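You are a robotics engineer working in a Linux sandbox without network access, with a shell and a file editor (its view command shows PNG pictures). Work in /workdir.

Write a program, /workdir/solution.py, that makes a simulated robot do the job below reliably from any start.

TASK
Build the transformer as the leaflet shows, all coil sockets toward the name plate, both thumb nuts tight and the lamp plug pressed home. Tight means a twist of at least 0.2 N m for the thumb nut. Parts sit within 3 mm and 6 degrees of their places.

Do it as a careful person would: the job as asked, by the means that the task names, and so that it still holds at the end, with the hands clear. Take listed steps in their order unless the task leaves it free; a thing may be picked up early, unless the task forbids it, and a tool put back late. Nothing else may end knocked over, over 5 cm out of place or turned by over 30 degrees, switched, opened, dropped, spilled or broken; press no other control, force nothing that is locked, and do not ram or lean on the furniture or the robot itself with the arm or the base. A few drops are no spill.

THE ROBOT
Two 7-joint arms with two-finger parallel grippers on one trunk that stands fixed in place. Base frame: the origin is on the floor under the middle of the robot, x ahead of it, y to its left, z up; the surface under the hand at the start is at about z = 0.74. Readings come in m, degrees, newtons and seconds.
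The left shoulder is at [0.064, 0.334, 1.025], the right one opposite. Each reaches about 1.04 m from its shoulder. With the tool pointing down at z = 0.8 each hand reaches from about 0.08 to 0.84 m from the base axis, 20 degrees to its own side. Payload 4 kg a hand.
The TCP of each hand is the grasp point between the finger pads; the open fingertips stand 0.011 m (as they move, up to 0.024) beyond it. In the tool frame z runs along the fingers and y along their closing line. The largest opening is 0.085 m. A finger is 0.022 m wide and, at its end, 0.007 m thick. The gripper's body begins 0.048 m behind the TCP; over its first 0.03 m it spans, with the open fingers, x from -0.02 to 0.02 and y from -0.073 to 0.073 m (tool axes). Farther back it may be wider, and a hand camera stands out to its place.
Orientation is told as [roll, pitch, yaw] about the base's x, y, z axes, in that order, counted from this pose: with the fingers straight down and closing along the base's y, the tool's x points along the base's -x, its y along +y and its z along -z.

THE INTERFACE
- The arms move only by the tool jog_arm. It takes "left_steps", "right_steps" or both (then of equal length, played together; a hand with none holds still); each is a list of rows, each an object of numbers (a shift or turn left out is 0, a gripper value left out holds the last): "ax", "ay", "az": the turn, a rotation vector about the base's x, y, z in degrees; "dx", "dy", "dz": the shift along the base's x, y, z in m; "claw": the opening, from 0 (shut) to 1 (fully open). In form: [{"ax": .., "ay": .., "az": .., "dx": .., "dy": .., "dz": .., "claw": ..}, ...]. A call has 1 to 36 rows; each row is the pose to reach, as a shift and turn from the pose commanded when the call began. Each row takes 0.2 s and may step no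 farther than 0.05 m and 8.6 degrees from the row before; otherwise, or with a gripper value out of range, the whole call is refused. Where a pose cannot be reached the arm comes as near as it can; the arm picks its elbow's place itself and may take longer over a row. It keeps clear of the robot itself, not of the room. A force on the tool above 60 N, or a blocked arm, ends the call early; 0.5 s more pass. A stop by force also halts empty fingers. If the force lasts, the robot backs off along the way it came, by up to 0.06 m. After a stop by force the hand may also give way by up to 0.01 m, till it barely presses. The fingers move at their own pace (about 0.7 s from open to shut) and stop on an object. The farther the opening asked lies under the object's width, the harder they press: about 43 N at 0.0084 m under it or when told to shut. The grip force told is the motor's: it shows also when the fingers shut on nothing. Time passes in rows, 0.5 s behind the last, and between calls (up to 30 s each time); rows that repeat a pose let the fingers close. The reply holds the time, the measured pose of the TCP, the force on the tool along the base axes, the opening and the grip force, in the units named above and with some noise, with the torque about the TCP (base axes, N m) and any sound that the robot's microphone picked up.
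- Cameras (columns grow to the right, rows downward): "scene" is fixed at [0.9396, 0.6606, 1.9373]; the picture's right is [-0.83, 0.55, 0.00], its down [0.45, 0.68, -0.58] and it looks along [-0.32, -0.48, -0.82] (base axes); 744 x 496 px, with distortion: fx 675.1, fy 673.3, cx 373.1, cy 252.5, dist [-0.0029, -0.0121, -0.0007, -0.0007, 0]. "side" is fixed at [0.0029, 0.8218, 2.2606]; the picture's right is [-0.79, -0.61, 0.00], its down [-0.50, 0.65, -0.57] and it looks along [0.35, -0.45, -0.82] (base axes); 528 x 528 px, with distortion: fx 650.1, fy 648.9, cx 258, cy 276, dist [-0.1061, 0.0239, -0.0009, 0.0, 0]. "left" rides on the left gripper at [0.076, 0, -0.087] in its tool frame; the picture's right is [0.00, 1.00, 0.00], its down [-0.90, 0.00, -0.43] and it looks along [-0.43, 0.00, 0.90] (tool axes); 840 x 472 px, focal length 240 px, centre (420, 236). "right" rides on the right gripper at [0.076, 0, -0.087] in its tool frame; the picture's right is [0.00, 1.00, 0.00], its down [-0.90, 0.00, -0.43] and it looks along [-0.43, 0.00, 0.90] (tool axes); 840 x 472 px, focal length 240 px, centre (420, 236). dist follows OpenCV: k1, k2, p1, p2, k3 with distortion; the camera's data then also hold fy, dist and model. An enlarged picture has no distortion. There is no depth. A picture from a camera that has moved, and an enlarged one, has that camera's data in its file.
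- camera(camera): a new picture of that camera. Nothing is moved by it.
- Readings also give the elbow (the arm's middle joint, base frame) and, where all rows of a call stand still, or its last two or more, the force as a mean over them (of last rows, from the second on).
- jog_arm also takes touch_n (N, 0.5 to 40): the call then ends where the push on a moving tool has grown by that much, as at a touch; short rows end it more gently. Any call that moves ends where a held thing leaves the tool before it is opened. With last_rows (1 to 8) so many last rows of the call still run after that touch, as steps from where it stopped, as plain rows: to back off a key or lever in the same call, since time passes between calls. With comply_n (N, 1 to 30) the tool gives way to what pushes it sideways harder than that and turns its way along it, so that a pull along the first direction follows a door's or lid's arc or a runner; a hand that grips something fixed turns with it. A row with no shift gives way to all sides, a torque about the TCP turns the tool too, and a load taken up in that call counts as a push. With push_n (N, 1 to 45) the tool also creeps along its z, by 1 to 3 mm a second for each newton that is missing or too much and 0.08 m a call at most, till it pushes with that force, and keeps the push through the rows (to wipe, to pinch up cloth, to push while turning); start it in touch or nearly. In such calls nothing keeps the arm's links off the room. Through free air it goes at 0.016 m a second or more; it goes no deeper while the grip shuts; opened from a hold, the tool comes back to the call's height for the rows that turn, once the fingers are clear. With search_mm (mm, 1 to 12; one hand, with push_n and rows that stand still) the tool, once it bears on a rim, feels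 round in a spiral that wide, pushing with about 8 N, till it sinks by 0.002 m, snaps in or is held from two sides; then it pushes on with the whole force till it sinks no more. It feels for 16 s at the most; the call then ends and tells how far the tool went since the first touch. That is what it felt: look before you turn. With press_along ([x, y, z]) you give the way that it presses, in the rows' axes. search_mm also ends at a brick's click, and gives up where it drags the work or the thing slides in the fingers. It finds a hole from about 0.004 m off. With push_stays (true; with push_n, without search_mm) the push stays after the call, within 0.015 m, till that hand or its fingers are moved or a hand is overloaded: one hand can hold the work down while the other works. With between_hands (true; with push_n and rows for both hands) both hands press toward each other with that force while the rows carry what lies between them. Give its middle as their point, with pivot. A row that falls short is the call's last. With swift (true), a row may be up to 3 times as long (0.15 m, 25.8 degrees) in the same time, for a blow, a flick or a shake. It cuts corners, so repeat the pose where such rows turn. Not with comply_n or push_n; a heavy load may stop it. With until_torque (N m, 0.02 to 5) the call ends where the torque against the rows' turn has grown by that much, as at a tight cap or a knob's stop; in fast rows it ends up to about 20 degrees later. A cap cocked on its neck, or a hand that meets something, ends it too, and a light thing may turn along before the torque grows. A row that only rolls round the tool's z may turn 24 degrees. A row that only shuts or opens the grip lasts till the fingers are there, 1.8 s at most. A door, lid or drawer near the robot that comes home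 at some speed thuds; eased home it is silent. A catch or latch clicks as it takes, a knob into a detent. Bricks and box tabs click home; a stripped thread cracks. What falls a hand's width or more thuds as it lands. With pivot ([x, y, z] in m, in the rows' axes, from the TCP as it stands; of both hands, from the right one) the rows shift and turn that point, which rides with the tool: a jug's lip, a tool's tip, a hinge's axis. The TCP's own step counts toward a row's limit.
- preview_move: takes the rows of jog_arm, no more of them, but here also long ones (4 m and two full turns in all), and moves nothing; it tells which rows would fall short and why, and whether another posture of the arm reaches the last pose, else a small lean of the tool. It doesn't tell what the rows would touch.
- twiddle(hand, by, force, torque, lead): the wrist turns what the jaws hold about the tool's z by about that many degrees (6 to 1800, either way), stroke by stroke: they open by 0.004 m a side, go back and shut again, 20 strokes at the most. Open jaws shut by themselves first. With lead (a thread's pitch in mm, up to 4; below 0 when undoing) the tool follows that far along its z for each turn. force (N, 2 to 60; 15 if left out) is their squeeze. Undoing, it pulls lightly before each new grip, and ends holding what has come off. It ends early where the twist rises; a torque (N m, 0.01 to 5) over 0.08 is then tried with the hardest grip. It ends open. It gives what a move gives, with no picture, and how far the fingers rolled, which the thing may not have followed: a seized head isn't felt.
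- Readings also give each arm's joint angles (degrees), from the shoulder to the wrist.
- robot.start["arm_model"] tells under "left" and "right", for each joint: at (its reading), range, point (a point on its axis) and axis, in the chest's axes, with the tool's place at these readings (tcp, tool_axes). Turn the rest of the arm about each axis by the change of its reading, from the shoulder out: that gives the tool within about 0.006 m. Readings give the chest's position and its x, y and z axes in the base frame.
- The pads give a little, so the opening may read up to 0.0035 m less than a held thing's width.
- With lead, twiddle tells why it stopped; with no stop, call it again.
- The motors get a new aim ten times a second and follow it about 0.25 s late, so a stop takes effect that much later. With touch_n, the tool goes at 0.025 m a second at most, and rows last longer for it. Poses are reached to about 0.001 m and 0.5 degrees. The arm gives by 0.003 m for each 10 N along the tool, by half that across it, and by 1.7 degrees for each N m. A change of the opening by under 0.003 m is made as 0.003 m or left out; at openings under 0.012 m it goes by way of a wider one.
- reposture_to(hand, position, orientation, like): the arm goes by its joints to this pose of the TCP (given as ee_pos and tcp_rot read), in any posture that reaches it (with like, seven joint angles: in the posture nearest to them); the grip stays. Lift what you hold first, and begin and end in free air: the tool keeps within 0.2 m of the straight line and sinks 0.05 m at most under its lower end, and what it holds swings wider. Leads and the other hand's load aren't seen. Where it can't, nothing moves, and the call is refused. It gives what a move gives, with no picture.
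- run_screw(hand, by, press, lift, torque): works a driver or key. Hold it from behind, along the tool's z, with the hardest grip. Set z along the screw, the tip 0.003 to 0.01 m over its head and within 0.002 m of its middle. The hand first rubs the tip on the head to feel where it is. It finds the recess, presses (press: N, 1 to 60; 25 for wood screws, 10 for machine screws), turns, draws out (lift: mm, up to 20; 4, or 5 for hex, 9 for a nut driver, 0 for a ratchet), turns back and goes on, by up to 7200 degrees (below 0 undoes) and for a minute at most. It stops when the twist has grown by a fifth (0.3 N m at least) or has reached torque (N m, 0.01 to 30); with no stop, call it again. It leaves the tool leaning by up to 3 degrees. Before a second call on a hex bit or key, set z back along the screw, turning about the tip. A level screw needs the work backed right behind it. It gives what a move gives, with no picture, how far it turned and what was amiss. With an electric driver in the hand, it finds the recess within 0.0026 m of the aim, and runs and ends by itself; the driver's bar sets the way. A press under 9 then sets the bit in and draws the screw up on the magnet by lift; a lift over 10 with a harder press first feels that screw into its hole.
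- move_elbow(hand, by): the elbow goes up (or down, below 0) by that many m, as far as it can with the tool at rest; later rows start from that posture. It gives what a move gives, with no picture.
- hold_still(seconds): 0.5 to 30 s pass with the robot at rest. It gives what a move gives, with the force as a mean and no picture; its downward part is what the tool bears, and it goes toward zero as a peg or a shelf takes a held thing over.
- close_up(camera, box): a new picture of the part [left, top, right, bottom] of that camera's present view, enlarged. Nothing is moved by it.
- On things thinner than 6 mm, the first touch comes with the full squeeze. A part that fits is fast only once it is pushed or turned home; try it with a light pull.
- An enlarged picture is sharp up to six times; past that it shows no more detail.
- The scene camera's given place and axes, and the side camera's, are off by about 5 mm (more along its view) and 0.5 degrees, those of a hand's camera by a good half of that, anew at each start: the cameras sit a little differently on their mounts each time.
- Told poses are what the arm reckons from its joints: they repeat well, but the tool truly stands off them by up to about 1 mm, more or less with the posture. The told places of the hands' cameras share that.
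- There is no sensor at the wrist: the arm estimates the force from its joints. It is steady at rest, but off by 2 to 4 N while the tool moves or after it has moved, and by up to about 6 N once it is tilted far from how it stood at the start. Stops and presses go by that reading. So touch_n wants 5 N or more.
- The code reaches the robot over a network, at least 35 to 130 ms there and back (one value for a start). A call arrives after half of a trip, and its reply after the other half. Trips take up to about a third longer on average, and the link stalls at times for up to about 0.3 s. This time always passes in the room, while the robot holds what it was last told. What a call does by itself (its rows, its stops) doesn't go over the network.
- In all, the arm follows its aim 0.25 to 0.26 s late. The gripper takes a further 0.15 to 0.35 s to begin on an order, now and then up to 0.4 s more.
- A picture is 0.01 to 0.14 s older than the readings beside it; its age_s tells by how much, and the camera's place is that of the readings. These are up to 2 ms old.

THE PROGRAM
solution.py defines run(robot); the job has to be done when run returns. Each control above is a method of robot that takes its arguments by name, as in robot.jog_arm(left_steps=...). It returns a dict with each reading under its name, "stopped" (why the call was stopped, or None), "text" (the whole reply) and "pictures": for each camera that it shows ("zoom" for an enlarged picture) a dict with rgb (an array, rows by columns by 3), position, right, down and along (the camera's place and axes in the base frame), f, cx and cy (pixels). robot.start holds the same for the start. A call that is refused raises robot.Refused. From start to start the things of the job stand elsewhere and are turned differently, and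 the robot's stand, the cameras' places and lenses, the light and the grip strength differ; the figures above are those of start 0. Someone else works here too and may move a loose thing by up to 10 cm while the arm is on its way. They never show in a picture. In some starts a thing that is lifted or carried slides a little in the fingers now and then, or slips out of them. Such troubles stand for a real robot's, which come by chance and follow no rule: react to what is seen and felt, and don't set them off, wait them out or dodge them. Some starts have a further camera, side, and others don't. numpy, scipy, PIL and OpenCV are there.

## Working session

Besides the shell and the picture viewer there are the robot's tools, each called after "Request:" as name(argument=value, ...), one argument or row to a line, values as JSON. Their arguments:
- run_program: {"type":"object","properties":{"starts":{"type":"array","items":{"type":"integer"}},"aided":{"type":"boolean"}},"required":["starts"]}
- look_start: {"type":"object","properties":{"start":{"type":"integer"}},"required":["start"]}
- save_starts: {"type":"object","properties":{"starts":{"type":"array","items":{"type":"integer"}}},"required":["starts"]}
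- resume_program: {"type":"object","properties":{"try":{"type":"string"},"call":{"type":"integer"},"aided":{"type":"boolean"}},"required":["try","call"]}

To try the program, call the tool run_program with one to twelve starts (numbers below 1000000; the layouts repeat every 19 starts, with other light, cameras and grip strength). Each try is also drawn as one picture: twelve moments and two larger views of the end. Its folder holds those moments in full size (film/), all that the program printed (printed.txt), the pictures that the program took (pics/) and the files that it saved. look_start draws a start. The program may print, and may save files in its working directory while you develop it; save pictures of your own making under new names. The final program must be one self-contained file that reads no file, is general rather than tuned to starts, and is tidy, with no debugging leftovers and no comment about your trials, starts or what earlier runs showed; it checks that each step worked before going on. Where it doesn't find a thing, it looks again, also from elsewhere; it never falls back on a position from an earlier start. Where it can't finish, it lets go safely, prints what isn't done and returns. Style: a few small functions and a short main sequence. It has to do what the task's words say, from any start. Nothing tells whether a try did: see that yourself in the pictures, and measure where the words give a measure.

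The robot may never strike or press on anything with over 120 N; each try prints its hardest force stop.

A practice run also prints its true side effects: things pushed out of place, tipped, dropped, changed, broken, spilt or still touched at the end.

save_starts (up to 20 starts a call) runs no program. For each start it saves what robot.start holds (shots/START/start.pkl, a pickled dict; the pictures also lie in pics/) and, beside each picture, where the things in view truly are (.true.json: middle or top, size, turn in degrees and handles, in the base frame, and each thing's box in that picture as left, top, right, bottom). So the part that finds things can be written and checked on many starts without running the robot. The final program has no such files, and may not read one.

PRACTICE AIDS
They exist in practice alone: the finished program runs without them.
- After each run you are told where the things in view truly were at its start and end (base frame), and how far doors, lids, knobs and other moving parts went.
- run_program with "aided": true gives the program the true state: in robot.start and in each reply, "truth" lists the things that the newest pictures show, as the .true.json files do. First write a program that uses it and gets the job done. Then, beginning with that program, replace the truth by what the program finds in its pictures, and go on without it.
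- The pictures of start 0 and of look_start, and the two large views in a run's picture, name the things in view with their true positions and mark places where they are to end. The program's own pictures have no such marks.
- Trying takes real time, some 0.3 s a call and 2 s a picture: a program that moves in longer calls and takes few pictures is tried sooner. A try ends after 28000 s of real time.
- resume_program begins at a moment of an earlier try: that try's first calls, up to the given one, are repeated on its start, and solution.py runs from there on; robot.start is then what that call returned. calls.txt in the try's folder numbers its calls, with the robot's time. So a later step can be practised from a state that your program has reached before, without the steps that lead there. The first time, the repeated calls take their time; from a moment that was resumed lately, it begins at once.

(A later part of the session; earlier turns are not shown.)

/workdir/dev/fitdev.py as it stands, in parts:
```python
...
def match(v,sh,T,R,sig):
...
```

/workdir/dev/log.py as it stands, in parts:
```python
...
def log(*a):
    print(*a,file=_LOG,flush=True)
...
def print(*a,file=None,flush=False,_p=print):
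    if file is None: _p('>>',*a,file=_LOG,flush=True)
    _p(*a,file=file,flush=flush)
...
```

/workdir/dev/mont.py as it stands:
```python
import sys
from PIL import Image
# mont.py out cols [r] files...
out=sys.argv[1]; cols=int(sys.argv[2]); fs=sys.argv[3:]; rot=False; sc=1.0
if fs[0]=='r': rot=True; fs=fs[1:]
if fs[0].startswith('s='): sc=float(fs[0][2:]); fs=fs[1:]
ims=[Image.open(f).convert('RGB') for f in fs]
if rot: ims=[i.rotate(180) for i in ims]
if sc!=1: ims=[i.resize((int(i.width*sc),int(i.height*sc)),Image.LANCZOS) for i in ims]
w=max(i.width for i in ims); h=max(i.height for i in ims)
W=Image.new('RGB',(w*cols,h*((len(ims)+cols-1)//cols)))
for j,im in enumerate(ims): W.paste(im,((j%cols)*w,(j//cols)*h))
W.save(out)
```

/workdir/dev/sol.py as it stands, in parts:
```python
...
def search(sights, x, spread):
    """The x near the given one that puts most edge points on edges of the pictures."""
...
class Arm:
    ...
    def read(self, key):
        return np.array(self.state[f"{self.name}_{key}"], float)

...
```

```bash
cd /workdir && awk '/^== lamp plug/{f=1} f' runs/021_start34/log.txt | grep -v "truth" | sed -E 's/ q\[[^]]*\]//' | cut -c1-250 | sed -n 57,75p; grep "truth lamp plug" runs/021_start34/log.txt | tail -8; echo; awk '/^== lamp plug/{f=1} f' runs/021_start46/log.txt | grep -E "truth (lamp plug|yellow)|^  #2[5-8]" | cut -c1-130 | sed -n 1,80p | tail -62; ls runs/021_start46 | grep -E "f2[5-8]"; ls runs/021_start34 | grep -E "f2[2-6]"
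```

```text
  #237 t817.8 r jog_5  -> [543.7 -43.6 911.3] [-0.1 -0.2  0.2] F[ 0.9 -0.6  2.5] M[ 0.17  0.06 -0.16] g85.3/0.0 L0.21 
  #238 t818.7 r jog_2  -> [543.6 -43.6 911. ] [-0.1 -0.2  0.1] F[ 0.8 -0.8  2.6] M[ 0.19  0.06 -0.15] g85.3/0.1 L0.21 
  #239 look right f=742
     fit YELLOW q=0.83 x=[ 0.31 -0.64  0.07  0.01 -0.09  0.22] n=213 0.1s
     best PLUG of 4 #1 q=0.50 e=11/10 [544.3 -42.8 825.4] [-0.08 -0.26  0.04] d=[-0.18  0.91  5.32] 0.3s
   in seat [-0.1  0.9  5.3] [-0.17 -0.17  0.29]
  #240 t822.0 r move {'hand': 'right', 'by': 0.3} -> [543.5 -43.2 911. ] [-0.  -0.2  0.2] F[1.7 0.4 2.5] M[-0.04  0.28 -0.07] g85.3/0.0 L0.32 right hand out of reach, approached as far as the arm can: row 1 
  #241 t823.7 r jog_5  -> [ 543.3  -43.4 1090.1] [-0.  -0.2  0.2] F[1.4 0.5 1.8] M[-0.05  0.24 -0.08] g85.3/0.0 L0.31 
  #242 t825.2 r jog_5  -> [ 479.9 -200.9 1090.3] [ 0.1 -0.3  0.2] F[1.3 0.2 0.8] M[ 0.02  0.34 -0.02] g85.3/0.1 L0.22 
  #243 t834.8 r repo {'hand': 'right'} -> [ 480.5 -200.  1090.3] [  -0.2   -0.1 -179.8] F[ 1.  -0.6  1.7] M[ 0.26 -0.03  0.06] g85.3/0.2 L0.24 
  #244 t839.4 r jog_16  -> [ 520.4 -101.1  978.8] [  0.1   0.2 -67.6] F[-0.4 -0.5  2.6] M[ 0.1  -0.06  0.1 ] g20.0/0.1 L0.25 
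  #245 t842.6 r jog_13  -> [543.6 -42.3 899.9] [ 0.2  0.1 -0.2] F[-0.4 -0.2  1.5] M[ 0.   -0.03  0.14] g20.0/0.1 L0.27 
  #246 t845.7 r jog_13 {'touch_n': 6} -> [543.3 -43.2 867.4] [ 0.2  0.1 -0.3] F[ 1.9 -0.4  3. ] M[0.08 0.29 0.04] g20.0/0.0 L0.27 
  #247 t848.3 r jog_10 {'push_n': 20, 'press_along': [0, 0, -1]} -> [543.7 -42.2 862.3] [ 0.1 -0.3 -0.4] F[-3.9 -2.7 19. ] M[0.   0.02 0.07] g20.5/1.4 L0.27 
  #248 t850.8 r jog_10 {'push_n': 25, 'press_along': [0, 0, -1]} -> [543.7 -42.1 862.2] [ 0.1 -0.4 -0.3] F[-5.9 -4.  25.3] M[-0.05  0.03  0.07] g20.8/1.6 L0.27 
  #249 t853.4 r jog_10 {'push_n': 30, 'press_along': [0, 0, -1]} -> [544.2 -41.7 862.2] [ 0.  -0.6 -0.1] F[-5.3 -5.3 29.1] M[-0.03  0.3  -0.05] g18.1/6.3 L0.27 
  #250 t855.9 r jog_10 {'push_n': 35, 'press_along': [0, 0, -1]} -> [544.4 -41.7 862.2] [ 0.  -0.8 -0.1] F[-7.1 -6.5 35.4] M[-0.06  0.33 -0.05] g18.1/6.8 L0.27 
  #251 t858.5 r jog_10 {'push_n': 40, 'press_along': [0, 0, -1]} -> [544.2 -41.6 862. ] [ 0.1 -1.  -0.1] F[-7.9 -6.  39.8] M[-0.11  0.26 -0.06] g18.1/6.4 L0.27 
  #252 t861.0 r jog_10 {'push_n': 45, 'press_along': [0, 0, -1]} -> [544.1 -41.4 861.9] [-0.  -1.2 -0.1] F[-9.5 -7.1 44.7] M[-0.15  0.26 -0.06] g18.1/6.0 L0.27 
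       truth lamp plug (511, -87, 879) 62.0 (38, 18, 51) {'tilt': 30, 'foot_top_z': [0.852, 0.905]}
       truth lamp plug (544, -45, 879) 90.0 (38, 18, 51) {'tilt': 6, 'foot_top_z': [0.853, 0.905]}
       truth lamp plug (544, -44, 854) 90.0 (38, 18, 51) {'tilt': 6, 'foot_top_z': [0.828, 0.881]}
       truth lamp plug (543, -43, 845) 90.0 (38, 18, 51) {'tilt': 5, 'foot_top_z': [0.818, 0.871]}
       truth lamp plug (549, -42, 829) 90.0 (38, 18, 51) {'tilt': 90, 'foot_top_z': [0.82, 0.838]}
       truth lamp plug (549, -41, 829) 91.0 (38, 18, 51) {'tilt': 89, 'foot_top_z': [0.819, 0.838]}
       truth lamp plug (550, -41, 829) 91.0 (38, 18, 51) {'tilt': 89, 'foot_top_z': [0.819, 0.838]}
       truth lamp plug (550, -41, 828) 91.0 (38, 18, 51) {'tilt': 89, 'foot_top_z': [0.819, 0.838]}

  #255 t919.7 r jog_6  -> [578.1   5.9 892.9] [   0.1   38.7 -179.8] F[1.1 1.  2.1] M[-0.22  0.56 -0.08] g37.8/47.7 q[68, 40, 35, 
  #256 t920.9 r jog_3  -> [578.2   5.7 892.8] [   0.1   38.7 -179.8] F[1.  0.9 2. ] M[-0.2   0.55 -0.06] g37.8/47.4 q[68, 40, 35, 
  #257 look right f=666
       truth lamp plug (596, 4, 855) 90.0 (38, 18, 51) {'tilt': 5, 'foot_top_z': [0.828, 0.881]}
  #258 t923.0 r jog_6  -> [580.3   4.3 870.2] [  -0.    39.8 -179.9] F[1.3 1.7 1.3] M[-0.2   0.54 -0.01] g37.8/48.4 q[70, 43, 37, 
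       truth yellow coil (622, 4, 809) -90.0 (48, 76, 24) {'tilt': 3, 'foot_top_z': [0.795, 0.823]}
       truth lamp plug (596, 5, 844) 90.0 (38, 18, 51) {'tilt': 6, 'foot_top_z': [0.818, 0.871]}
  #259 t925.3 r jog_9 {'touch_n': 18} -> [580.6   5.  860.1] [ -0.3  39.2 179.9] F[-0.3  0.6  7. ] M[-0.29  0.52  0.02] g37.8/47.6
       truth yellow coil (621, 5, 808) -90.0 (48, 76, 24) {'tilt': 0, 'foot_top_z': [0.796, 0.82]}
       truth lamp plug (599, 5, 835) 90.0 (38, 18, 51) {'tilt': 0, 'foot_top_z': [0.809, 0.86]}
  #260 t927.5 r jog_4  -> [580.5   5.  860.4] [ -0.3  39.2 180. ] F[1.5 1.6 1.9] M[-0.27  0.5   0.  ] g46.8/0.0 q[69, 44, 36, 102,
  #261 t929.6 r jog_8  -> [580.5   4.4 906.7] [ -0.3  39.2 179.9] F[ 1.4  1.  -1.1] M[-0.11  0.11  0.02] g46.8/0.0 q[68, 39, 35, 1
  #262 t930.8 r jog_3  -> [580.6   4.3 909.7] [ -0.3  39.2 180. ] F[ 2.2  0.4 -0.1] M[-0.05  0.32 -0.12] g46.8/0.1 q[68, 38, 35, 1
  #263 t934.0 r jog_10  -> [585.3   5.  909.6] [  -0.2   24.8 -115. ] F[-0.1  1.7  1.3] M[ 0.01  0.05 -0.06] g85.0/0.1 q[2, 44, -4
  #264 t935.3 r jog_4  -> [587.8   5.4 909.1] [ -0.3  18.7 -86.2] F[ 1.2  1.2 -0.5] M[-0.04  0.23  0.15] g85.0/0.0 q[3, 53, -48, 6
  #265 t936.7 r jog_4  -> [589.    6.6 907.6] [ -0.1  12.5 -57.2] F[ 0.4 -0.8  1.7] M[ 0.12  0.28 -0.07] g85.0/0.2 q[9, 60, -51, 5
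  #266 t938.2 r jog_5  -> [591.5   7.3 907.7] [ -0.2   4.6 -21.2] F[2.2 0.5 0.1] M[-0.05  0.41  0.07] g85.0/0.1 q[15, 62, -52, 46,
  #267 t940.0 r jog_6  -> [594.1   6.6 907.2] [ 0.1 -0.  -0.1] F[1.4 0.7 0.9] M[-0.24  0.35 -0.05] g85.0/0.0 q[14, 60, -54, 51, 45
  #268 t940.7 r jog_1  -> [594.1   6.6 907. ] [ 0.1 -0.  -0.1] F[1.2 0.6 0.9] M[-0.22  0.32 -0.03] g85.0/0.0 q[14, 60, -54, 51, 45
  #269 look right f=727
  #270 t943.7 r jog_6  -> [593.8   6.  903. ] [-0.2 -0.1  0.2] F[ 1.8 -0.4  0.7] M[-0.03  0.42  0.  ] g20.3/0.0 q[14, 60, -54, 52,
  #271 t946.8 r jog_13 {'touch_n': 6} -> [594.5   4.5 870.9] [-0.2 -0.1  0.2] F[2.1 0.1 0.4] M[-0.08  0.35 -0.01] g20.3/0.0 q[13, 
       truth yellow coil (620, 5, 808) -89.0 (48, 76, 24) {'tilt': 0, 'foot_top_z': [0.796, 0.82]}
       truth lamp plug (599, 5, 833) 91.0 (38, 18, 51) {'tilt': 0, 'foot_top_z': [0.808, 0.859]}
  #272 t947.9 r jog_10 {'push_n': 20, 'press_along': [0, 0, -1]} -> [595.    5.3 870.4] [ 0.1 -0.1  0.1] F[2.5 0.2 2.5] M[-0.17  0
       truth yellow coil (622, 5, 808) -90.0 (48, 76, 24) {'tilt': 0, 'foot_top_z': [0.796, 0.82]}
       truth lamp plug (600, 5, 831) 90.0 (38, 18, 51) {'tilt': 0, 'foot_top_z': [0.805, 0.856]}
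  #273 t949.0 r jog_10 {'push_n': 25, 'press_along': [0, 0, -1]} -> [595.4   4.5 862.8] [-0.1 -0.6  0.1] F[ 0.1 -0.7  2.2] M[ 0.15
       truth yellow coil (621, 5, 808) -89.0 (48, 76, 24) {'tilt': 0, 'foot_top_z': [0.796, 0.82]}
       truth lamp plug (600, 5, 830) 91.0 (38, 18, 51) {'tilt': 0, 'foot_top_z': [0.805, 0.856]}
  #274 t950.0 r jog_10 {'push_n': 30, 'press_along': [0, 0, -1]} -> [595.7   7.  870.9] [-0.1 -1.1  0.2] F[ 0.5 -0.9  2.3] M[ 0.15
       truth yellow coil (621, 6, 809) -89.0 (48, 76, 24) {'tilt': 4, 'foot_top_z': [0.794, 0.824]}
       truth lamp plug (597, 5, 831) 91.0 (38, 18, 51) {'tilt': 5, 'foot_top_z': [0.805, 0.857]}
  #275 t951.5 r jog_10 {'push_n': 35, 'press_along': [0, 0, -1]} -> [592.9   7.  863.5] [-0.4 -0.5  0.1] F[ 3.  -1.1  9.1] M[ 0.23
       truth yellow coil (622, 6, 808) -89.0 (48, 76, 24) {'tilt': 0, 'foot_top_z': [0.796, 0.82]}
       truth lamp plug (600, 5, 831) 91.0 (38, 18, 51) {'tilt': 0, 'foot_top_z': [0.805, 0.856]}
  #276 t952.7 r jog_10 {'push_n': 40, 'press_along': [0, 0, -1]} -> [588.7   9.7 863. ] [ 0.1 -1.   0.4] F[-0.2  1.8  1.4] M[-0.26
       truth yellow coil (623, 6, 810) -90.0 (48, 76, 24) {'tilt': 1, 'foot_top_z': [0.797, 0.823]}
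       truth lamp plug (602, 7, 833) 90.0 (38, 18, 51) {'tilt': 1, 'foot_top_z': [0.807, 0.858]}
  #277 t954.0 r jog_10 {'push_n': 45, 'press_along': [0, 0, -1]} -> [580.9  16.5 865.4] [ 0.6 -1.4  1. ] F[-10.9   2.2   3.8] M[-0
       truth yellow coil (622, 5, 811) -90.0 (48, 76, 24) {'tilt': 4, 'foot_top_z': [0.796, 0.825]}
       truth lamp plug (602, 5, 834) 90.0 (38, 18, 51) {'tilt': 4, 'foot_top_z': [0.808, 0.86]}
  #278 t954.8 r jog_7  -> [580.5  17.3 864.2] [ 0.6 -1.8  0.9] F[-5.5 -0.6  3.2] M[-0.08 -0.37  0.05] g28.9/25.9 q[14, 61, -54, 60
       truth yellow coil (621, 5, 808) -91.0 (48, 76, 24) {'tilt': 0, 'foot_top_z': [0.796, 0.82]}
       truth lamp plug (600, 5, 830) 89.0 (38, 18, 51) {'tilt': 0, 'foot_top_z': [0.805, 0.856]}
  #279 t956.8 r jog_7  -> [584.5  17.2 908.3] [ 0.5 -1.6  0.8] F[1.7 0.6 0.2] M[-0.21  0.44  0.02] g28.9/25.6 q[14, 59, -54, 55, 4
  #280 t959.6 r jog_6  -> [594.3   5.6 906.8] [ 0.1 -0.   0.2] F[ 1.8  1.  -0.9] M[-0.26  0.32 -0.06] g85.0/0.0 q[14, 60, -54, 51,
  #281 look right f=727
  #282 t961.7 r jog_6  -> [593.8   7.  905.8] [ 0.1 -0.   0.2] F[ 1.4  0.6 -0.8] M[-0.2   0.23 -0.03] g85.0/0.0 q[14, 60, -54, 51,
  #283 look right f=727
  #284 t964.7 r jog_6  -> [594.3   6.1 903. ] [ 0.1  0.  -0.2] F[ 0.9 -1.1  0.1] M[ 0.06  0.28 -0.07] g19.9/0.1 q[14, 60, -54, 52,
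  #285 t968.1 r jog_14 {'touch_n': 6} -> [593.8   7.1 869.2] [ 0.1  0.  -0.2] F[ 2.3  0.7 -0.1] M[-0.19  0.43 -0.01] g19.9/0.1 q[1
       truth yellow coil (619, 5, 809) -90.0 (48, 76, 24) {'tilt': 3, 'foot_top_z': [0.795, 0.822]}
       truth lamp plug (597, 5, 830) 90.0 (38, 18, 51) {'tilt': 2, 'foot_top_z': [0.804, 0.856]}
  #286 t969.4 r jog_10 {'push_n': 20, 'press_along': [0, 0, -1]} -> [595.6   9.1 862.9] [ 0.3 -0.5 -0.1] F[8.8 2.8 2.9] M[-0.45  0
       truth yellow coil (621, 6, 808) -89.0 (48, 76, 24) {'tilt': 0, 'foot_top_z': [0.796, 0.82]}
       truth lamp plug (599, 5, 830) 91.0 (38, 18, 51) {'tilt': 0, 'foot_top_z': [0.805, 0.856]}
  #287 t970.6 r jog_10 {'push_n': 25, 'press_along': [0, 0, -1]} -> [594.2  11.4 866.1] [ 0.  -0.7  0. ] F[2.2 2.  2. ] M[-0.27  0
       truth yellow coil (623, 4, 809) -88.0 (48, 76, 24) {'tilt': 1, 'foot_top_z': [0.796, 0.822]}
       truth lamp plug (602, 3, 833) 92.0 (38, 18, 51) {'tilt': 2, 'foot_top_z': [0.807, 0.859]}
  #288 t972.4 r jog_10 {'push_n': 30, 'press_along': [0, 0, -1]} -> [593.2  17.6 857.7] [ 0.7 -0.8 -0. ] F[-14.7   5.9  10.8] M[-0
       truth lamp plug (284, 708, 1329) 63.0 (38, 18, 51) {'tilt': 87, 'foot_top_z': [1.307, 1.351]}
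f250_PLUG.jpg
f257_PLUG.jpg
f257_YELLOW.jpg
f269_PLUG.jpg
f269_YELLOW.jpg
f281_PLUG.jpg
f281_YELLOW.jpg
f283_PLUG.jpg
f283_YELLOW.jpg
f226_PLUG.jpg
f226_YELLOW.jpg
f239_PLUG.jpg
f239_YELLOW.jpg
f256_PLUG.jpg
f256_YELLOW.jpg
```

```bash
cd /workdir && python3 dev/mont.py /tmp/m.jpg 2 s=0.9 runs/021_start46/f250_PLUG.jpg runs/021_start46/f257_PLUG.jpg runs/021_start46/f257_YELLOW.jpg runs/021_start46/f269_PLUG.jpg runs/021_start34/f226_PLUG.jpg runs/021_start34/f239_PLUG.jpg && for d in runs/021_* runs/019_*; do echo -n "$d: "; awk '/^== lamp plug/{f=1} f' $d/log.txt | grep -E "best PLUG of 5|in seat|touch_n': 18|snap" | sed -E "s/.*best PLUG of 5 #. q=([0-9.]+) e=([-0-9/]+) (\[[^]]*\]) (\[[^]]*\]).*/H\3\4/; s/.*in seat (\[[^]]*\]|False).*/S\1/; s/.*touch_n': 18.*-> \[[^]]*\] (\[[^]]*\]) (F\[[^]]*\]).*/T\1\2/; s/.*push_n': ([0-9]+).*snap.*/snap\1/" | tr '\n' ' ' | tr -s ' ' | cut -c1-330; echo; done
```

```text
runs/021_start19: H[ 2.1 0.1 33. ][179.98 44. 0.03] H[ 4.7 0. 30. ][-179.96 45.4 -0.01] T[ 0.2 -46.4 -0.1]F[ 2.6 -4. 6.9] S[-0.2 -0.3 9.3] snap20 S[0.1 0.1 0.6] 

runs/021_start26: H[-9.3 -0. 30.3][-179.86 46.94 -179.8 ] H[-10.2 0. 31.1][-179.92 48.79 -179.73] T[ 0.1 48.8 179.2]F[-0.3 0.8 3.7] S[-0.4 0.1 9.7] snap25 S[-0. 0.1 0.5] 

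runs/021_start34: H[-4.7 -0.1 31. ][179.98 38.37 179.92] H[-5.6 0.1 31.5][179.95 38.91 179.94] T[ -0.2 39.8 179.4]F[-3.1 -0.6 10.9] S[-0.1 0.9 5.3] SFalse SFalse SFalse SFalse SFalse SFalse SFalse 

runs/021_start38: H[ 5.4 -0.2 30.5][179.76 44.58 -0.07] H[ 6.6 -0.1 29.6][179.66 41.6 -0.14] T[ -0.1 -42.1 0. ]F[1.5 0.1 3.9] S[ 0.4 0.1 13.5] snap25 S[0. 0.1 0.7] 

runs/021_start39: H[-7.9 0.2 28.9][179.96 46.54 179.86] H[-6.3 0.8 26.9][ 179.92 45.57 -179.94] T[ -0.4 45.8 179.9]F[-2.7 -2.3 8.6] S[-0. 0.2 10.1] snap35 S[0. 0.2 0.5] 

runs/021_start40: H[10.4 0. 26.7][179.98 60.61 0.03] H[10.2 0. 27. ][179.99 60.81 0.08] T[ -0.7 -61.2 0.1]F[-4.3 4.2 7. ] S[-0.1 0.6 5.9] S[ 0. -0.1 5. ] S[ 0. -0.1 5.2] S[ 0. -0.2 4.7] S[ 0.1 -0.2 4.5] snap45 S[ 0. -0.1 0.9] 

runs/021_start41: H[12.9 -0. 16.5][ 0.59 87.16 -179.37] H[ 8.9 -0.1 26.8][-179.97 60.88 -0.03] H[ 8.4 0. 27.7][179.96 58.68 -0.04] T[ 0.1 -59.1 -0.4]F[-2. 2.3 9.6] S[0.2 0. 7.7] snap30 S[ 0.1 -0.2 0.6] 

runs/021_start42: H[-8.6 -0. 29.8][-179.87 47.26 -179.76] H[-9. 0. 30.2][-179.93 48.36 -179.88] T[ -0.1 48.4 179.6]F[-1.4 0.3 4.9] S[0. 0.1 8.9] snap35 S[-0.1 -0.2 0.5] 

runs/021_start43: H[ 5.4 -0. 29.2][-179.83 45.76 0.05] H[ 5.8 -0. 29.1][-179.82 42.73 0.09] T[ -0.2 -43.3 0.2]F[-0.2 0.3 6.5] S[ 0.3 0.2 11.7] snap35 S[0.1 0.2 0.5] 

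runs/021_start44: H[-13.4 0. 27.8][-179.9 60.81 -179.89] H[-14.2 0. 28.9][-179.91 58.43 -179.9 ] T[ -0.2 57.9 180. ]F[0.5 0.8 2.3] S[ 0.4 0.2 12.6] snap40 S[ 0. -0.2 0.8] 

runs/021_start45: H[ 3.7 -0. 34.3][-179.84 51.32 0.06] H[ 2.9 -0.1 36.2][179.94 52.1 0.03] T[ -0.3 -52. -0.5]F[-5.4 0.2 13.1] H[ 3.1 -0.1 35.5][-179.95 53.68 0.03] T[ -0.2 -53.2 0.4]F[-5. 1.7 14.2] H[ 3.4 -0.1 34.7][-179.88 55.1 0.14] T[ -0.4 -55.3 0.6]F[-7.1 1.6 13.7] H[13.2 -0. 17.3][-177.18 88.29 2.65] H[ 4. 0.1 31.6][179.62 49.07 0.03] H[ 4.3

runs/021_start46: H[-17. -0.1 18.5][ -9.57 89.11 -10. ] H[-7.2 0.1 34.2][-179.94 38.94 -179.97] H[-9.8 0.2 36.3][-179.91 39.64 -179.93] T[ -0.3 39.2 179.9]F[-0.3 0.6 7. ] S[ 0.2 -0.7 12.4] S[0. 0.7 8.8] S[ 0.2 0.6 11.6] SFalse SFalse SFalse SFalse SFalse SFalse SFalse 

runs/019_start19: 
runs/019_start21: T[ -0.8 -59.9 0.8]F[ 1.6 1.1 11.6] S[0.3 0.6 6.4] snap45 S[ 0.1 -0.2 0.6] 

runs/019_start22: T[ -0.5 -59.3 -0.1]F[0. 2.4 4.8] S[-0.1 -0.1 10.9] snap30 S[-0.1 -0.2 0.5] 

runs/019_start24: T[ -0.3 -60.6 0.9]F[-2.7 -1.3 7.1] S[0. 0. 6.6] snap40 S[-0. -0.2 0.6] 

runs/019_start25: T[ -0.6 58.3 179.5]F[ 1.5 -2.3 1.9] S[-0. 0.1 12.2] snap25 S[ 0.1 -0.2 0.7] 

runs/019_start26: 
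runs/019_start28: T[ -0.5 -59.5 -0.3]F[ 0.8 -2.4 5.4] S[ 0.2 -0.2 6.4] snap35 S[ 0. -0.2 0.1] 

runs/019_start31: T[ -0. -48.4 -0.4]F[ 3.6 -1.3 6.7] S[-0.3 -0.1 8.7] snap30 S[0.1 0.1 0.4] 

runs/019_start32: T[ -0.2 58.8 -179.9]F[-4.3 -3.5 8.8] S[ 0.3 -0. 11.5] snap35 S[ 0.1 -0.2 0.5] 

runs/019_start34: 
runs/019_start35: T[ -0.9 -60.8 0.8]F[-2. -0.6 7.8] S[-0.1 -0.1 6. ] snap35 S[-0.1 -0.2 1. ] 

runs/019_start37: T[ -0.6 -50.4 0.7]F[-2.4 -1.9 11.3] S[-0.3 0.1 5.9] snap45 S[-0. 0.1 0.9] 
```

View /tmp/m.jpg

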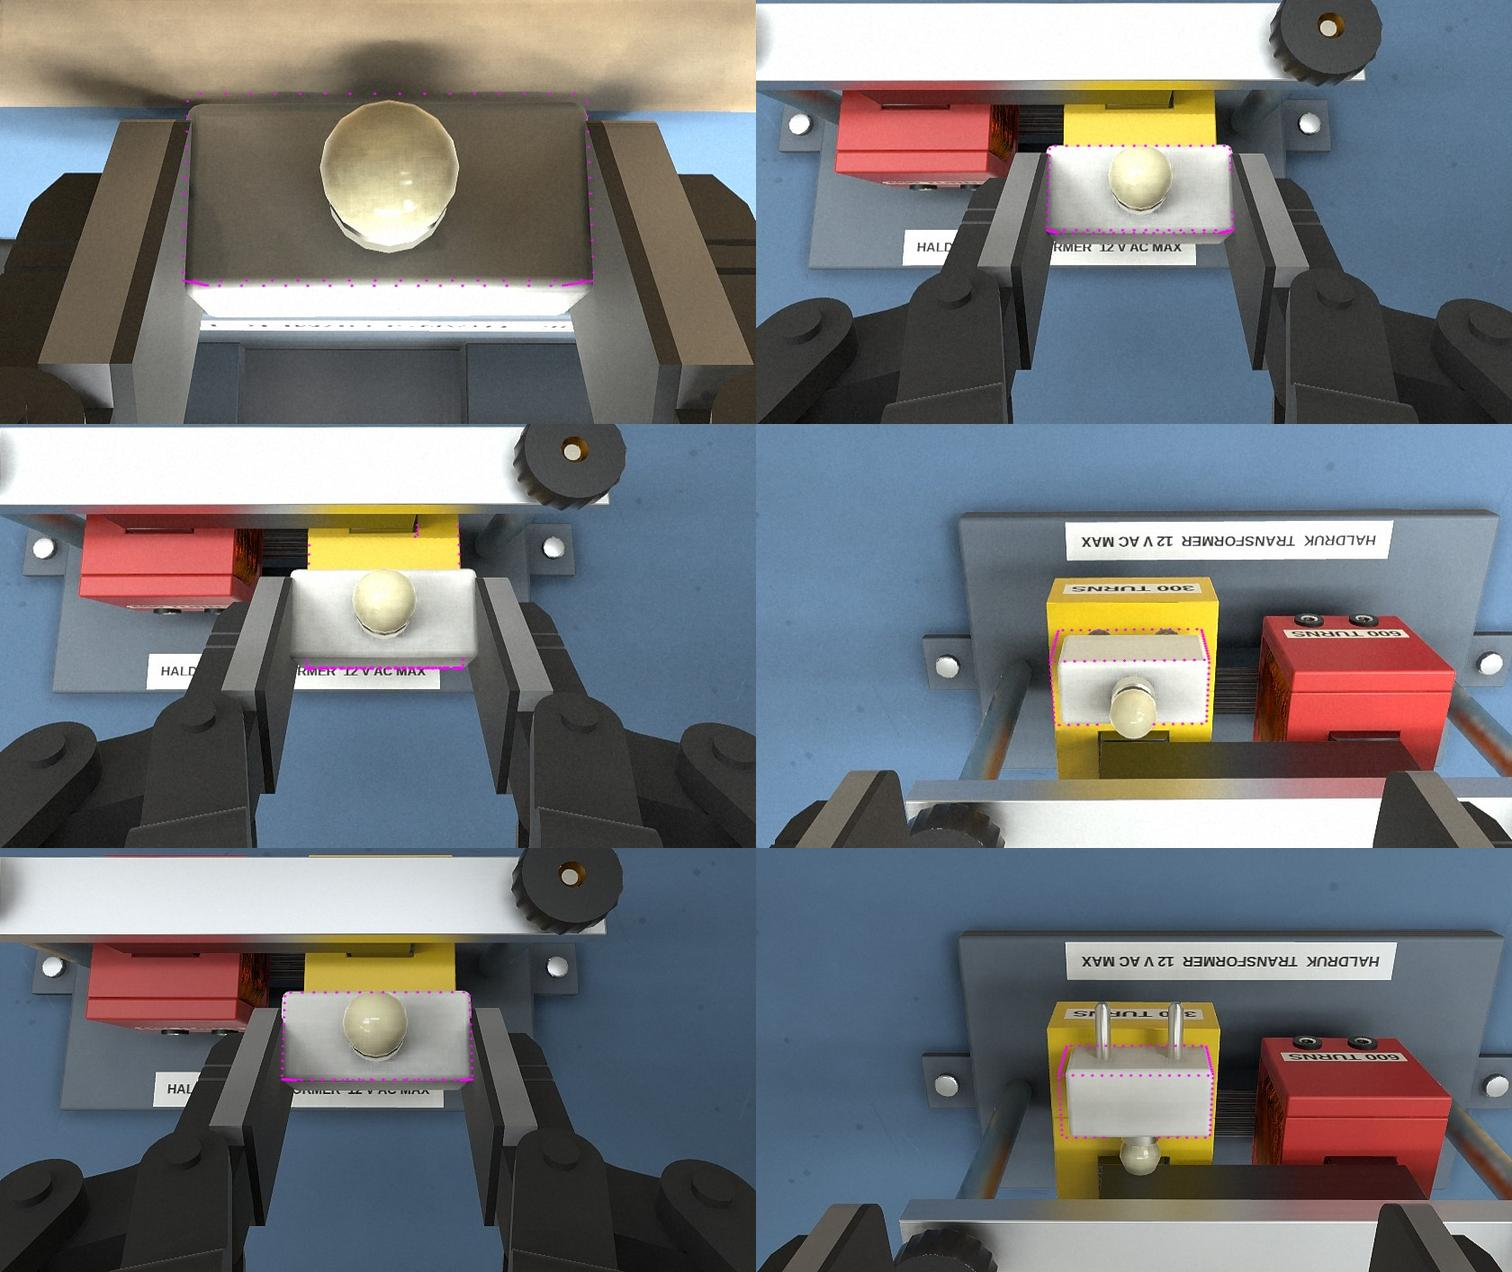

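```bash
cd /workdir && cat > dev/holds.py <<'E'
import re,glob,sys
TN={'CORE':'horseshoe core','RED':'red coil','GREEN':'green coil','YELLOW':'yellow coil','YOKE':'iron yoke','BAR':'clamp bar','NUT':'thumb nut','PLUG':'lamp plug'}
for d in sorted(glob.glob(f'/workdir/runs/{sys.argv[1]}_*')):
    L=open(d+'/log.txt').read().split('\n'); last={}
    for i,l in enumerate(L):
        m=re.search(r'truth ([a-z ]+) \((.*?)\) (\S+) .*?tilt\': (\d+)',l)
        if m: last[m[1]]=(m[2],m[4])
        m=re.search(r'best (\w+) of 5 #(\d) q=(\S+) e=(\S+) (\[.*?\]) (\[.*?\]) d=\[(.*?)\]',l)
        if m:
            dd=[float(v) for v in m[7].split()]
            if max(map(abs,dd))>float(sys.argv[2]):
                nxt=[re.search(r"\((.*?)\).*tilt': (\d+)",x).groups() for x in L[i:i+12] if 'truth '+TN[m[1]] in x and 'tilt' in x][:1]
                hand=[re.search(r'-> (\[.*?\]) (\[.*?\])',x)[2] for x in L[i-12:i] if re.match(r'  #\d+ t',x)][-1]
                print(d[-7:],m[1],m[2],m[3],m[4],m[6],'d',dd,'hand',hand,'truth',last.get(TN[m[1]]),'next',nxt)
E
python3 dev/holds.py 021 1.6 | tr -s ' ' | cut -c1-230
```

```text
start19 YELLOW 0 0.93 151/79 [179.29 -0.12 90.08] d [0.06, -0.06, 6.2] hand [ -0.1 0.5 -89.9] truth ('620, -44, 860', '0') next [('620, -44, 842', '0')]
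start19 PLUG 2 0.60 53/53 [179.98 44. 0.03] d [-4.24, 0.13, 4.63] hand [ 0.1 45.4 141.9] truth ('438, -133, 749', '90') next [('437, -133, 783', '90')]
start19 PLUG 0 0.51 43/0 [-179.96 45.4 -0.01] d [2.42, -0.09, -2.79] hand [ 0.1 -43.8 -0.4] truth ('588, -45, 876', '1') next [('592, -44, 851', '1')]
start26 YELLOW 2 0.89 150/67 [169.76 -0.18 89.88] d [-0.85, -0.13, 3.95] hand [ 0. 10.5 -90.1] truth ('570, 6, 863', '0') next [('571, 5, 842', '0')]
start26 BAR 2 0.80 33/11 [179.08 0.03 90.17] d [0.7, 0.07, 2.41] hand [ 0.1 -0.1 4.8] truth ('375, 6, 745', '0') next [('374, 7, 780', '0')]
start26 PLUG 0 0.82 43/35 [-179.86 46.94 -179.8 ] d [-2.49, -0.01, 2.43] hand [ -0.1 -44.8 -100. ] truth ('552, -305, 749', '90') next [('551, -304, 783', '90')]
start34 CORE 2 0.67 80/44 [-179.42 -0.23 90.11] d [-0.03, 0.01, 4.25] hand [ 0.3 -0.4 90. ] truth ('585, -10, 835', '0') next [('585, -11, 816', '0')]
start34 YOKE 0 0.82 48/35 [179.52 -0.17 90.04] d [-0.05, 0.04, 1.91] hand [ -0.1 0.4 -90.3] truth ('585, -7, 863', '1') next [('585, -10, 841', '1')]
start34 BAR 2 0.90 34/20 [-170.34 -0.05 -89.77] d [-1.12, -0.05, 2.81] hand [ -0.5 10.2 -102.8] truth ('479, 49, 745', '0') next [('479, 49, 780', '0')]
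start34 PLUG 2 0.86 50/-5 [179.98 38.37 179.92] d [0.66, -0.09, 1.78] hand [ 0.2 -45.1 78.9] truth ('439, -175, 749', '90') next [('440, -175, 783', '90')]
start38 PLUG 0 0.69 49/48 [179.76 44.58 -0.07] d [-1.16, -0.25, 2.34] hand [ 0.3 45. 141.9] truth ('437, -134, 749', '90') next [('437, -134, 784', '90')]
start39 PLUG 0 0.79 35/31 [ 179.92 45.57 -179.94] d [1.54, 0.57, -2.21] hand [ -0.2 46.5 179.7] truth ('594, 5, 878', '1') next [('596, 5, 851', '1')]
start40 NUT 0 0.89 60/5 [179.25 1.31 -29.98] d [1.31, -0.02, -1.63] hand [ 0. 0.1 -98.6] truth ('526, -288, 747', '0') next [('543, 175, 782', '0')]
start40 PLUG 0 0.66 81/62 [179.98 60.61 0.03] d [0.14, 0.04, 1.64] hand [ 0.1 30.2 -147.8] truth ('371, -245, 749', '90') next [('371, -245, 784', '90')]
start41 PLUG 0 0.78 85/42 [-179.97 60.88 -0.03] d [-1.46, -0.08, 1.79] hand [ -0.1 29.8 180. ] truth ('456, -59, 749', '90') next [('456, -59, 784', '90')]
start42 BAR 2 0.95 33/27 [-161.71 0.02 -90.18] d [-0.54, 0.06, 2.54] hand [ 0.3 19.4 90.2] truth ('635, 40, 903', '1') next [('636, 41, 882', '1')]
start42 NUT 0 0.84 59/58 [ 179.04 -0.56 -119.99] d [1.75, -0.03, -0.57] hand [-0.2 0.1 80.4] truth ('469, -184, 747', '0') next [('469, -185, 782', '0')]
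start42 PLUG 0 0.85 47/35 [-179.87 47.26 -179.76] d [-1.54, -0.01, 2.16] hand [ -0.2 -44.9 -20.6] truth ('544, -308, 749', '90') next [('544, -308, 783', '90')]
start43 YELLOW 2 0.91 146/47 [-178.68 -0.13 -90.08] d [-0.06, 0.06, 5.29] hand [ 0.1 0.2 90. ] truth ('571, -45, 861', '1') next [('571, -45, 842', '0')]
start44 CORE 0 0.67 79/32 [179.68 -0.37 -90.05] d [-1.55, -0.08, 2.43] hand [ -0.2 0.2 -124.7] truth ('672, 361, 776', '0') next [('671, 361, 810', '0')]
start44 PLUG 1 0.71 39/-1 [-179.9 60.81 -179.89] d [-2.68, 0.03, 3.54] hand [ -0. -30. -89.6] truth ('509, -165, 749', '90') next [('508, -165, 784', '90')]
start45 PLUG 3 0.69 68/60 [-179.84 51.32 0.06] d [-3.71, 0.01, 7.15] hand [ 0.1 44.9 79.6] truth ('552, -305, 749', '90') next [('552, -305, 783', '90')]
start45 PLUG 1 0.55 50/6 [179.94 52.1 0.03] d [-0.93, -0.1, 2.0] hand [ 0.1 -51. -0.4] truth ('537, 4, 877', '6') next [('536, 6, 853', '7')]
start45 PLUG 1 0.80 73/8 [179.62 49.07 0.03] d [-3.34, 0.07, 4.23] hand [ -0.3 45.3 179.4] truth ('456, 39, 749', '90') next [('456, 40, 784', '90')]
start45 PLUG 1 0.52 35/-10 [179.75 50.32 0.06] d [0.19, -0.05, 2.32] hand [ -0.7 -49.1 0.5] truth ('543, 4, 875', '6') next [('544, 5, 853', '6')]
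start46 CORE 0 0.67 71/31 [-179.98 -0.12 -90.18] d [0.55, -0.03, -2.39] hand [ 0. 0.1 95.4] truth ('731, 135, 776', '0') next [('731, 134, 810', '0')]
start46 RED 1 0.88 102/38 [-179.71 0.07 -89.93] d [0.57, 0.0, -1.81] hand [ -0.2 0. -175.7] truth ('614, 331, 764', '0') next [('614, 331, 799', '0')]
start46 BAR 2 0.88 32/11 [179.78 0.01 -90.04] d [-1.54, 0.13, 2.36] hand [ 0.1 -0.1 160.9] truth ('445, 99, 745', '0') next [('445, 99, 779', '0')]
start46 NUT 0 0.82 57/53 [-179.91 -8.68 -0.03] d [2.35, -0.08, -4.22] hand [ -0.3 10.3 -170.7] truth ('756, -28, 747', '0') next [('805, 117, 783', '0')]
start46 NUT 1 0.92 66/7 [-179.96 1.29 0.02] d [-2.3, 0.04, 2.0] hand [ 0.3 0.2 -178.8] truth ('505, 40, 747', '0') next [('505, 40, 782', '0')]
start46 PLUG 1 0.77 53/-23 [ -9.57 89.11 -10. ] d [-2.96, -0.16, 2.39] hand [ 0. -0. 55.8] truth ('564, -126, 749', '90') next [('564, -125, 784', '90')]
start46 PLUG 2 0.72 49/32 [-179.94 38.94 -179.97] d [0.84, 0.05, 7.64] hand [ -0.3 -45.2 1.6] truth ('503, 42, 749', '90') next [('503, 42, 782', '90')]
start46 PLUG 2 0.64 35/33 [-179.91 39.64 -179.93] d [-2.49, 0.11, 2.23] hand [ 0.1 38.7 -179.8] truth ('593, 5, 877', '6') next [('596, 4, 855', '5')]
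```

```bash
cd /workdir && cat dev/replay.py | head -40; for s in 38 43 40 44; do ls runs/021_start$s | grep PLUG | tr '\n' ' '; echo; done; python3 dev/mont.py /tmp/m.jpg 3 s=0.7 $(ls runs/021_start38/f*PLUG.jpg | tail -5) $(ls runs/021_start40/f*PLUG.jpg | head -4)
```

```text
import pickle,sys,glob,time,collections,numpy as np,cv2
def load(subs=()):
    src=''.join(open(f).read() for f in sorted(glob.glob('/workdir/src/*.py')))
    for a,b in subs:
        assert a in src,a; src=src.replace(a,b)
    g={'__name__':'sol'}; exec(src,g); return g
def records(pat):
    for d in sorted(glob.glob('/workdir/runs/'+pat)):
        try: R=pickle.load(open(d+'/fits.pkl','rb'))
        except FileNotFoundError: continue
        for r in R: r['dir']=d; yield r
_V={}
def view(g,r):
    key=(r['dir'],r['n'])
    if _V.get('k')!=key:
        T=r['hand']@g['CAMERA']; pic=dict(rgb=cv2.imread(f"{r['dir']}/v{r['n']:03d}.png")[:,:,::-1],f=r['f'],cx=r['centre'][0]+.5,cy=r['centre'][1]+.5,position=T[:3,3],right=T[:3,0],down=T[:3,1],along=T[:3,2])
        _V['k']=key; _V['pic']=pic
    return g['View'](_V['pic'],np.linalg.inv(r['hand'])@r['pose'],r['gap'])
def shape(g,n): s=g[n]; return s.shape if hasattr(s,'colour') else s
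def refit(g,r,guess=None,spread=None):
    return g['fit_pose']([view(g,r)],shape(g,r['shape']),r['guess'] if guess is None else guess,r['spread'] if spread is None else spread,[(shape(g,n),p) for n,p in r['covers']],r['axes'])
def delta(g,r,pose,guess=None):
    guess=r['guess'] if guess is None else guess
    m=np.r_[shape(g,r['shape']).middle,1]; return np.r_[(pose@m-guess@m)[:3]*1000,g['turn_of'](pose@np.linalg.inv(guess))]
f210_PLUG.jpg f214_PLUG.jpg f220_PLUG.jpg f232_PLUG.jpg f240_PLUG.jpg 
f200_PLUG.jpg f203_PLUG.jpg f207_PLUG.jpg f215_PLUG.jpg f223_PLUG.jpg f233_PLUG.jpg 
f207_PLUG.jpg f210_PLUG.jpg f214_PLUG.jpg f220_PLUG.jpg f228_PLUG.jpg f240_PLUG.jpg f242_PLUG.jpg f254_PLUG.jpg f256_PLUG.jpg f268_PLUG.jpg 
f201_PLUG.jpg f205_PLUG.jpg f210_PLUG.jpg f218_PLUG.jpg f235_PLUG.jpg 
```

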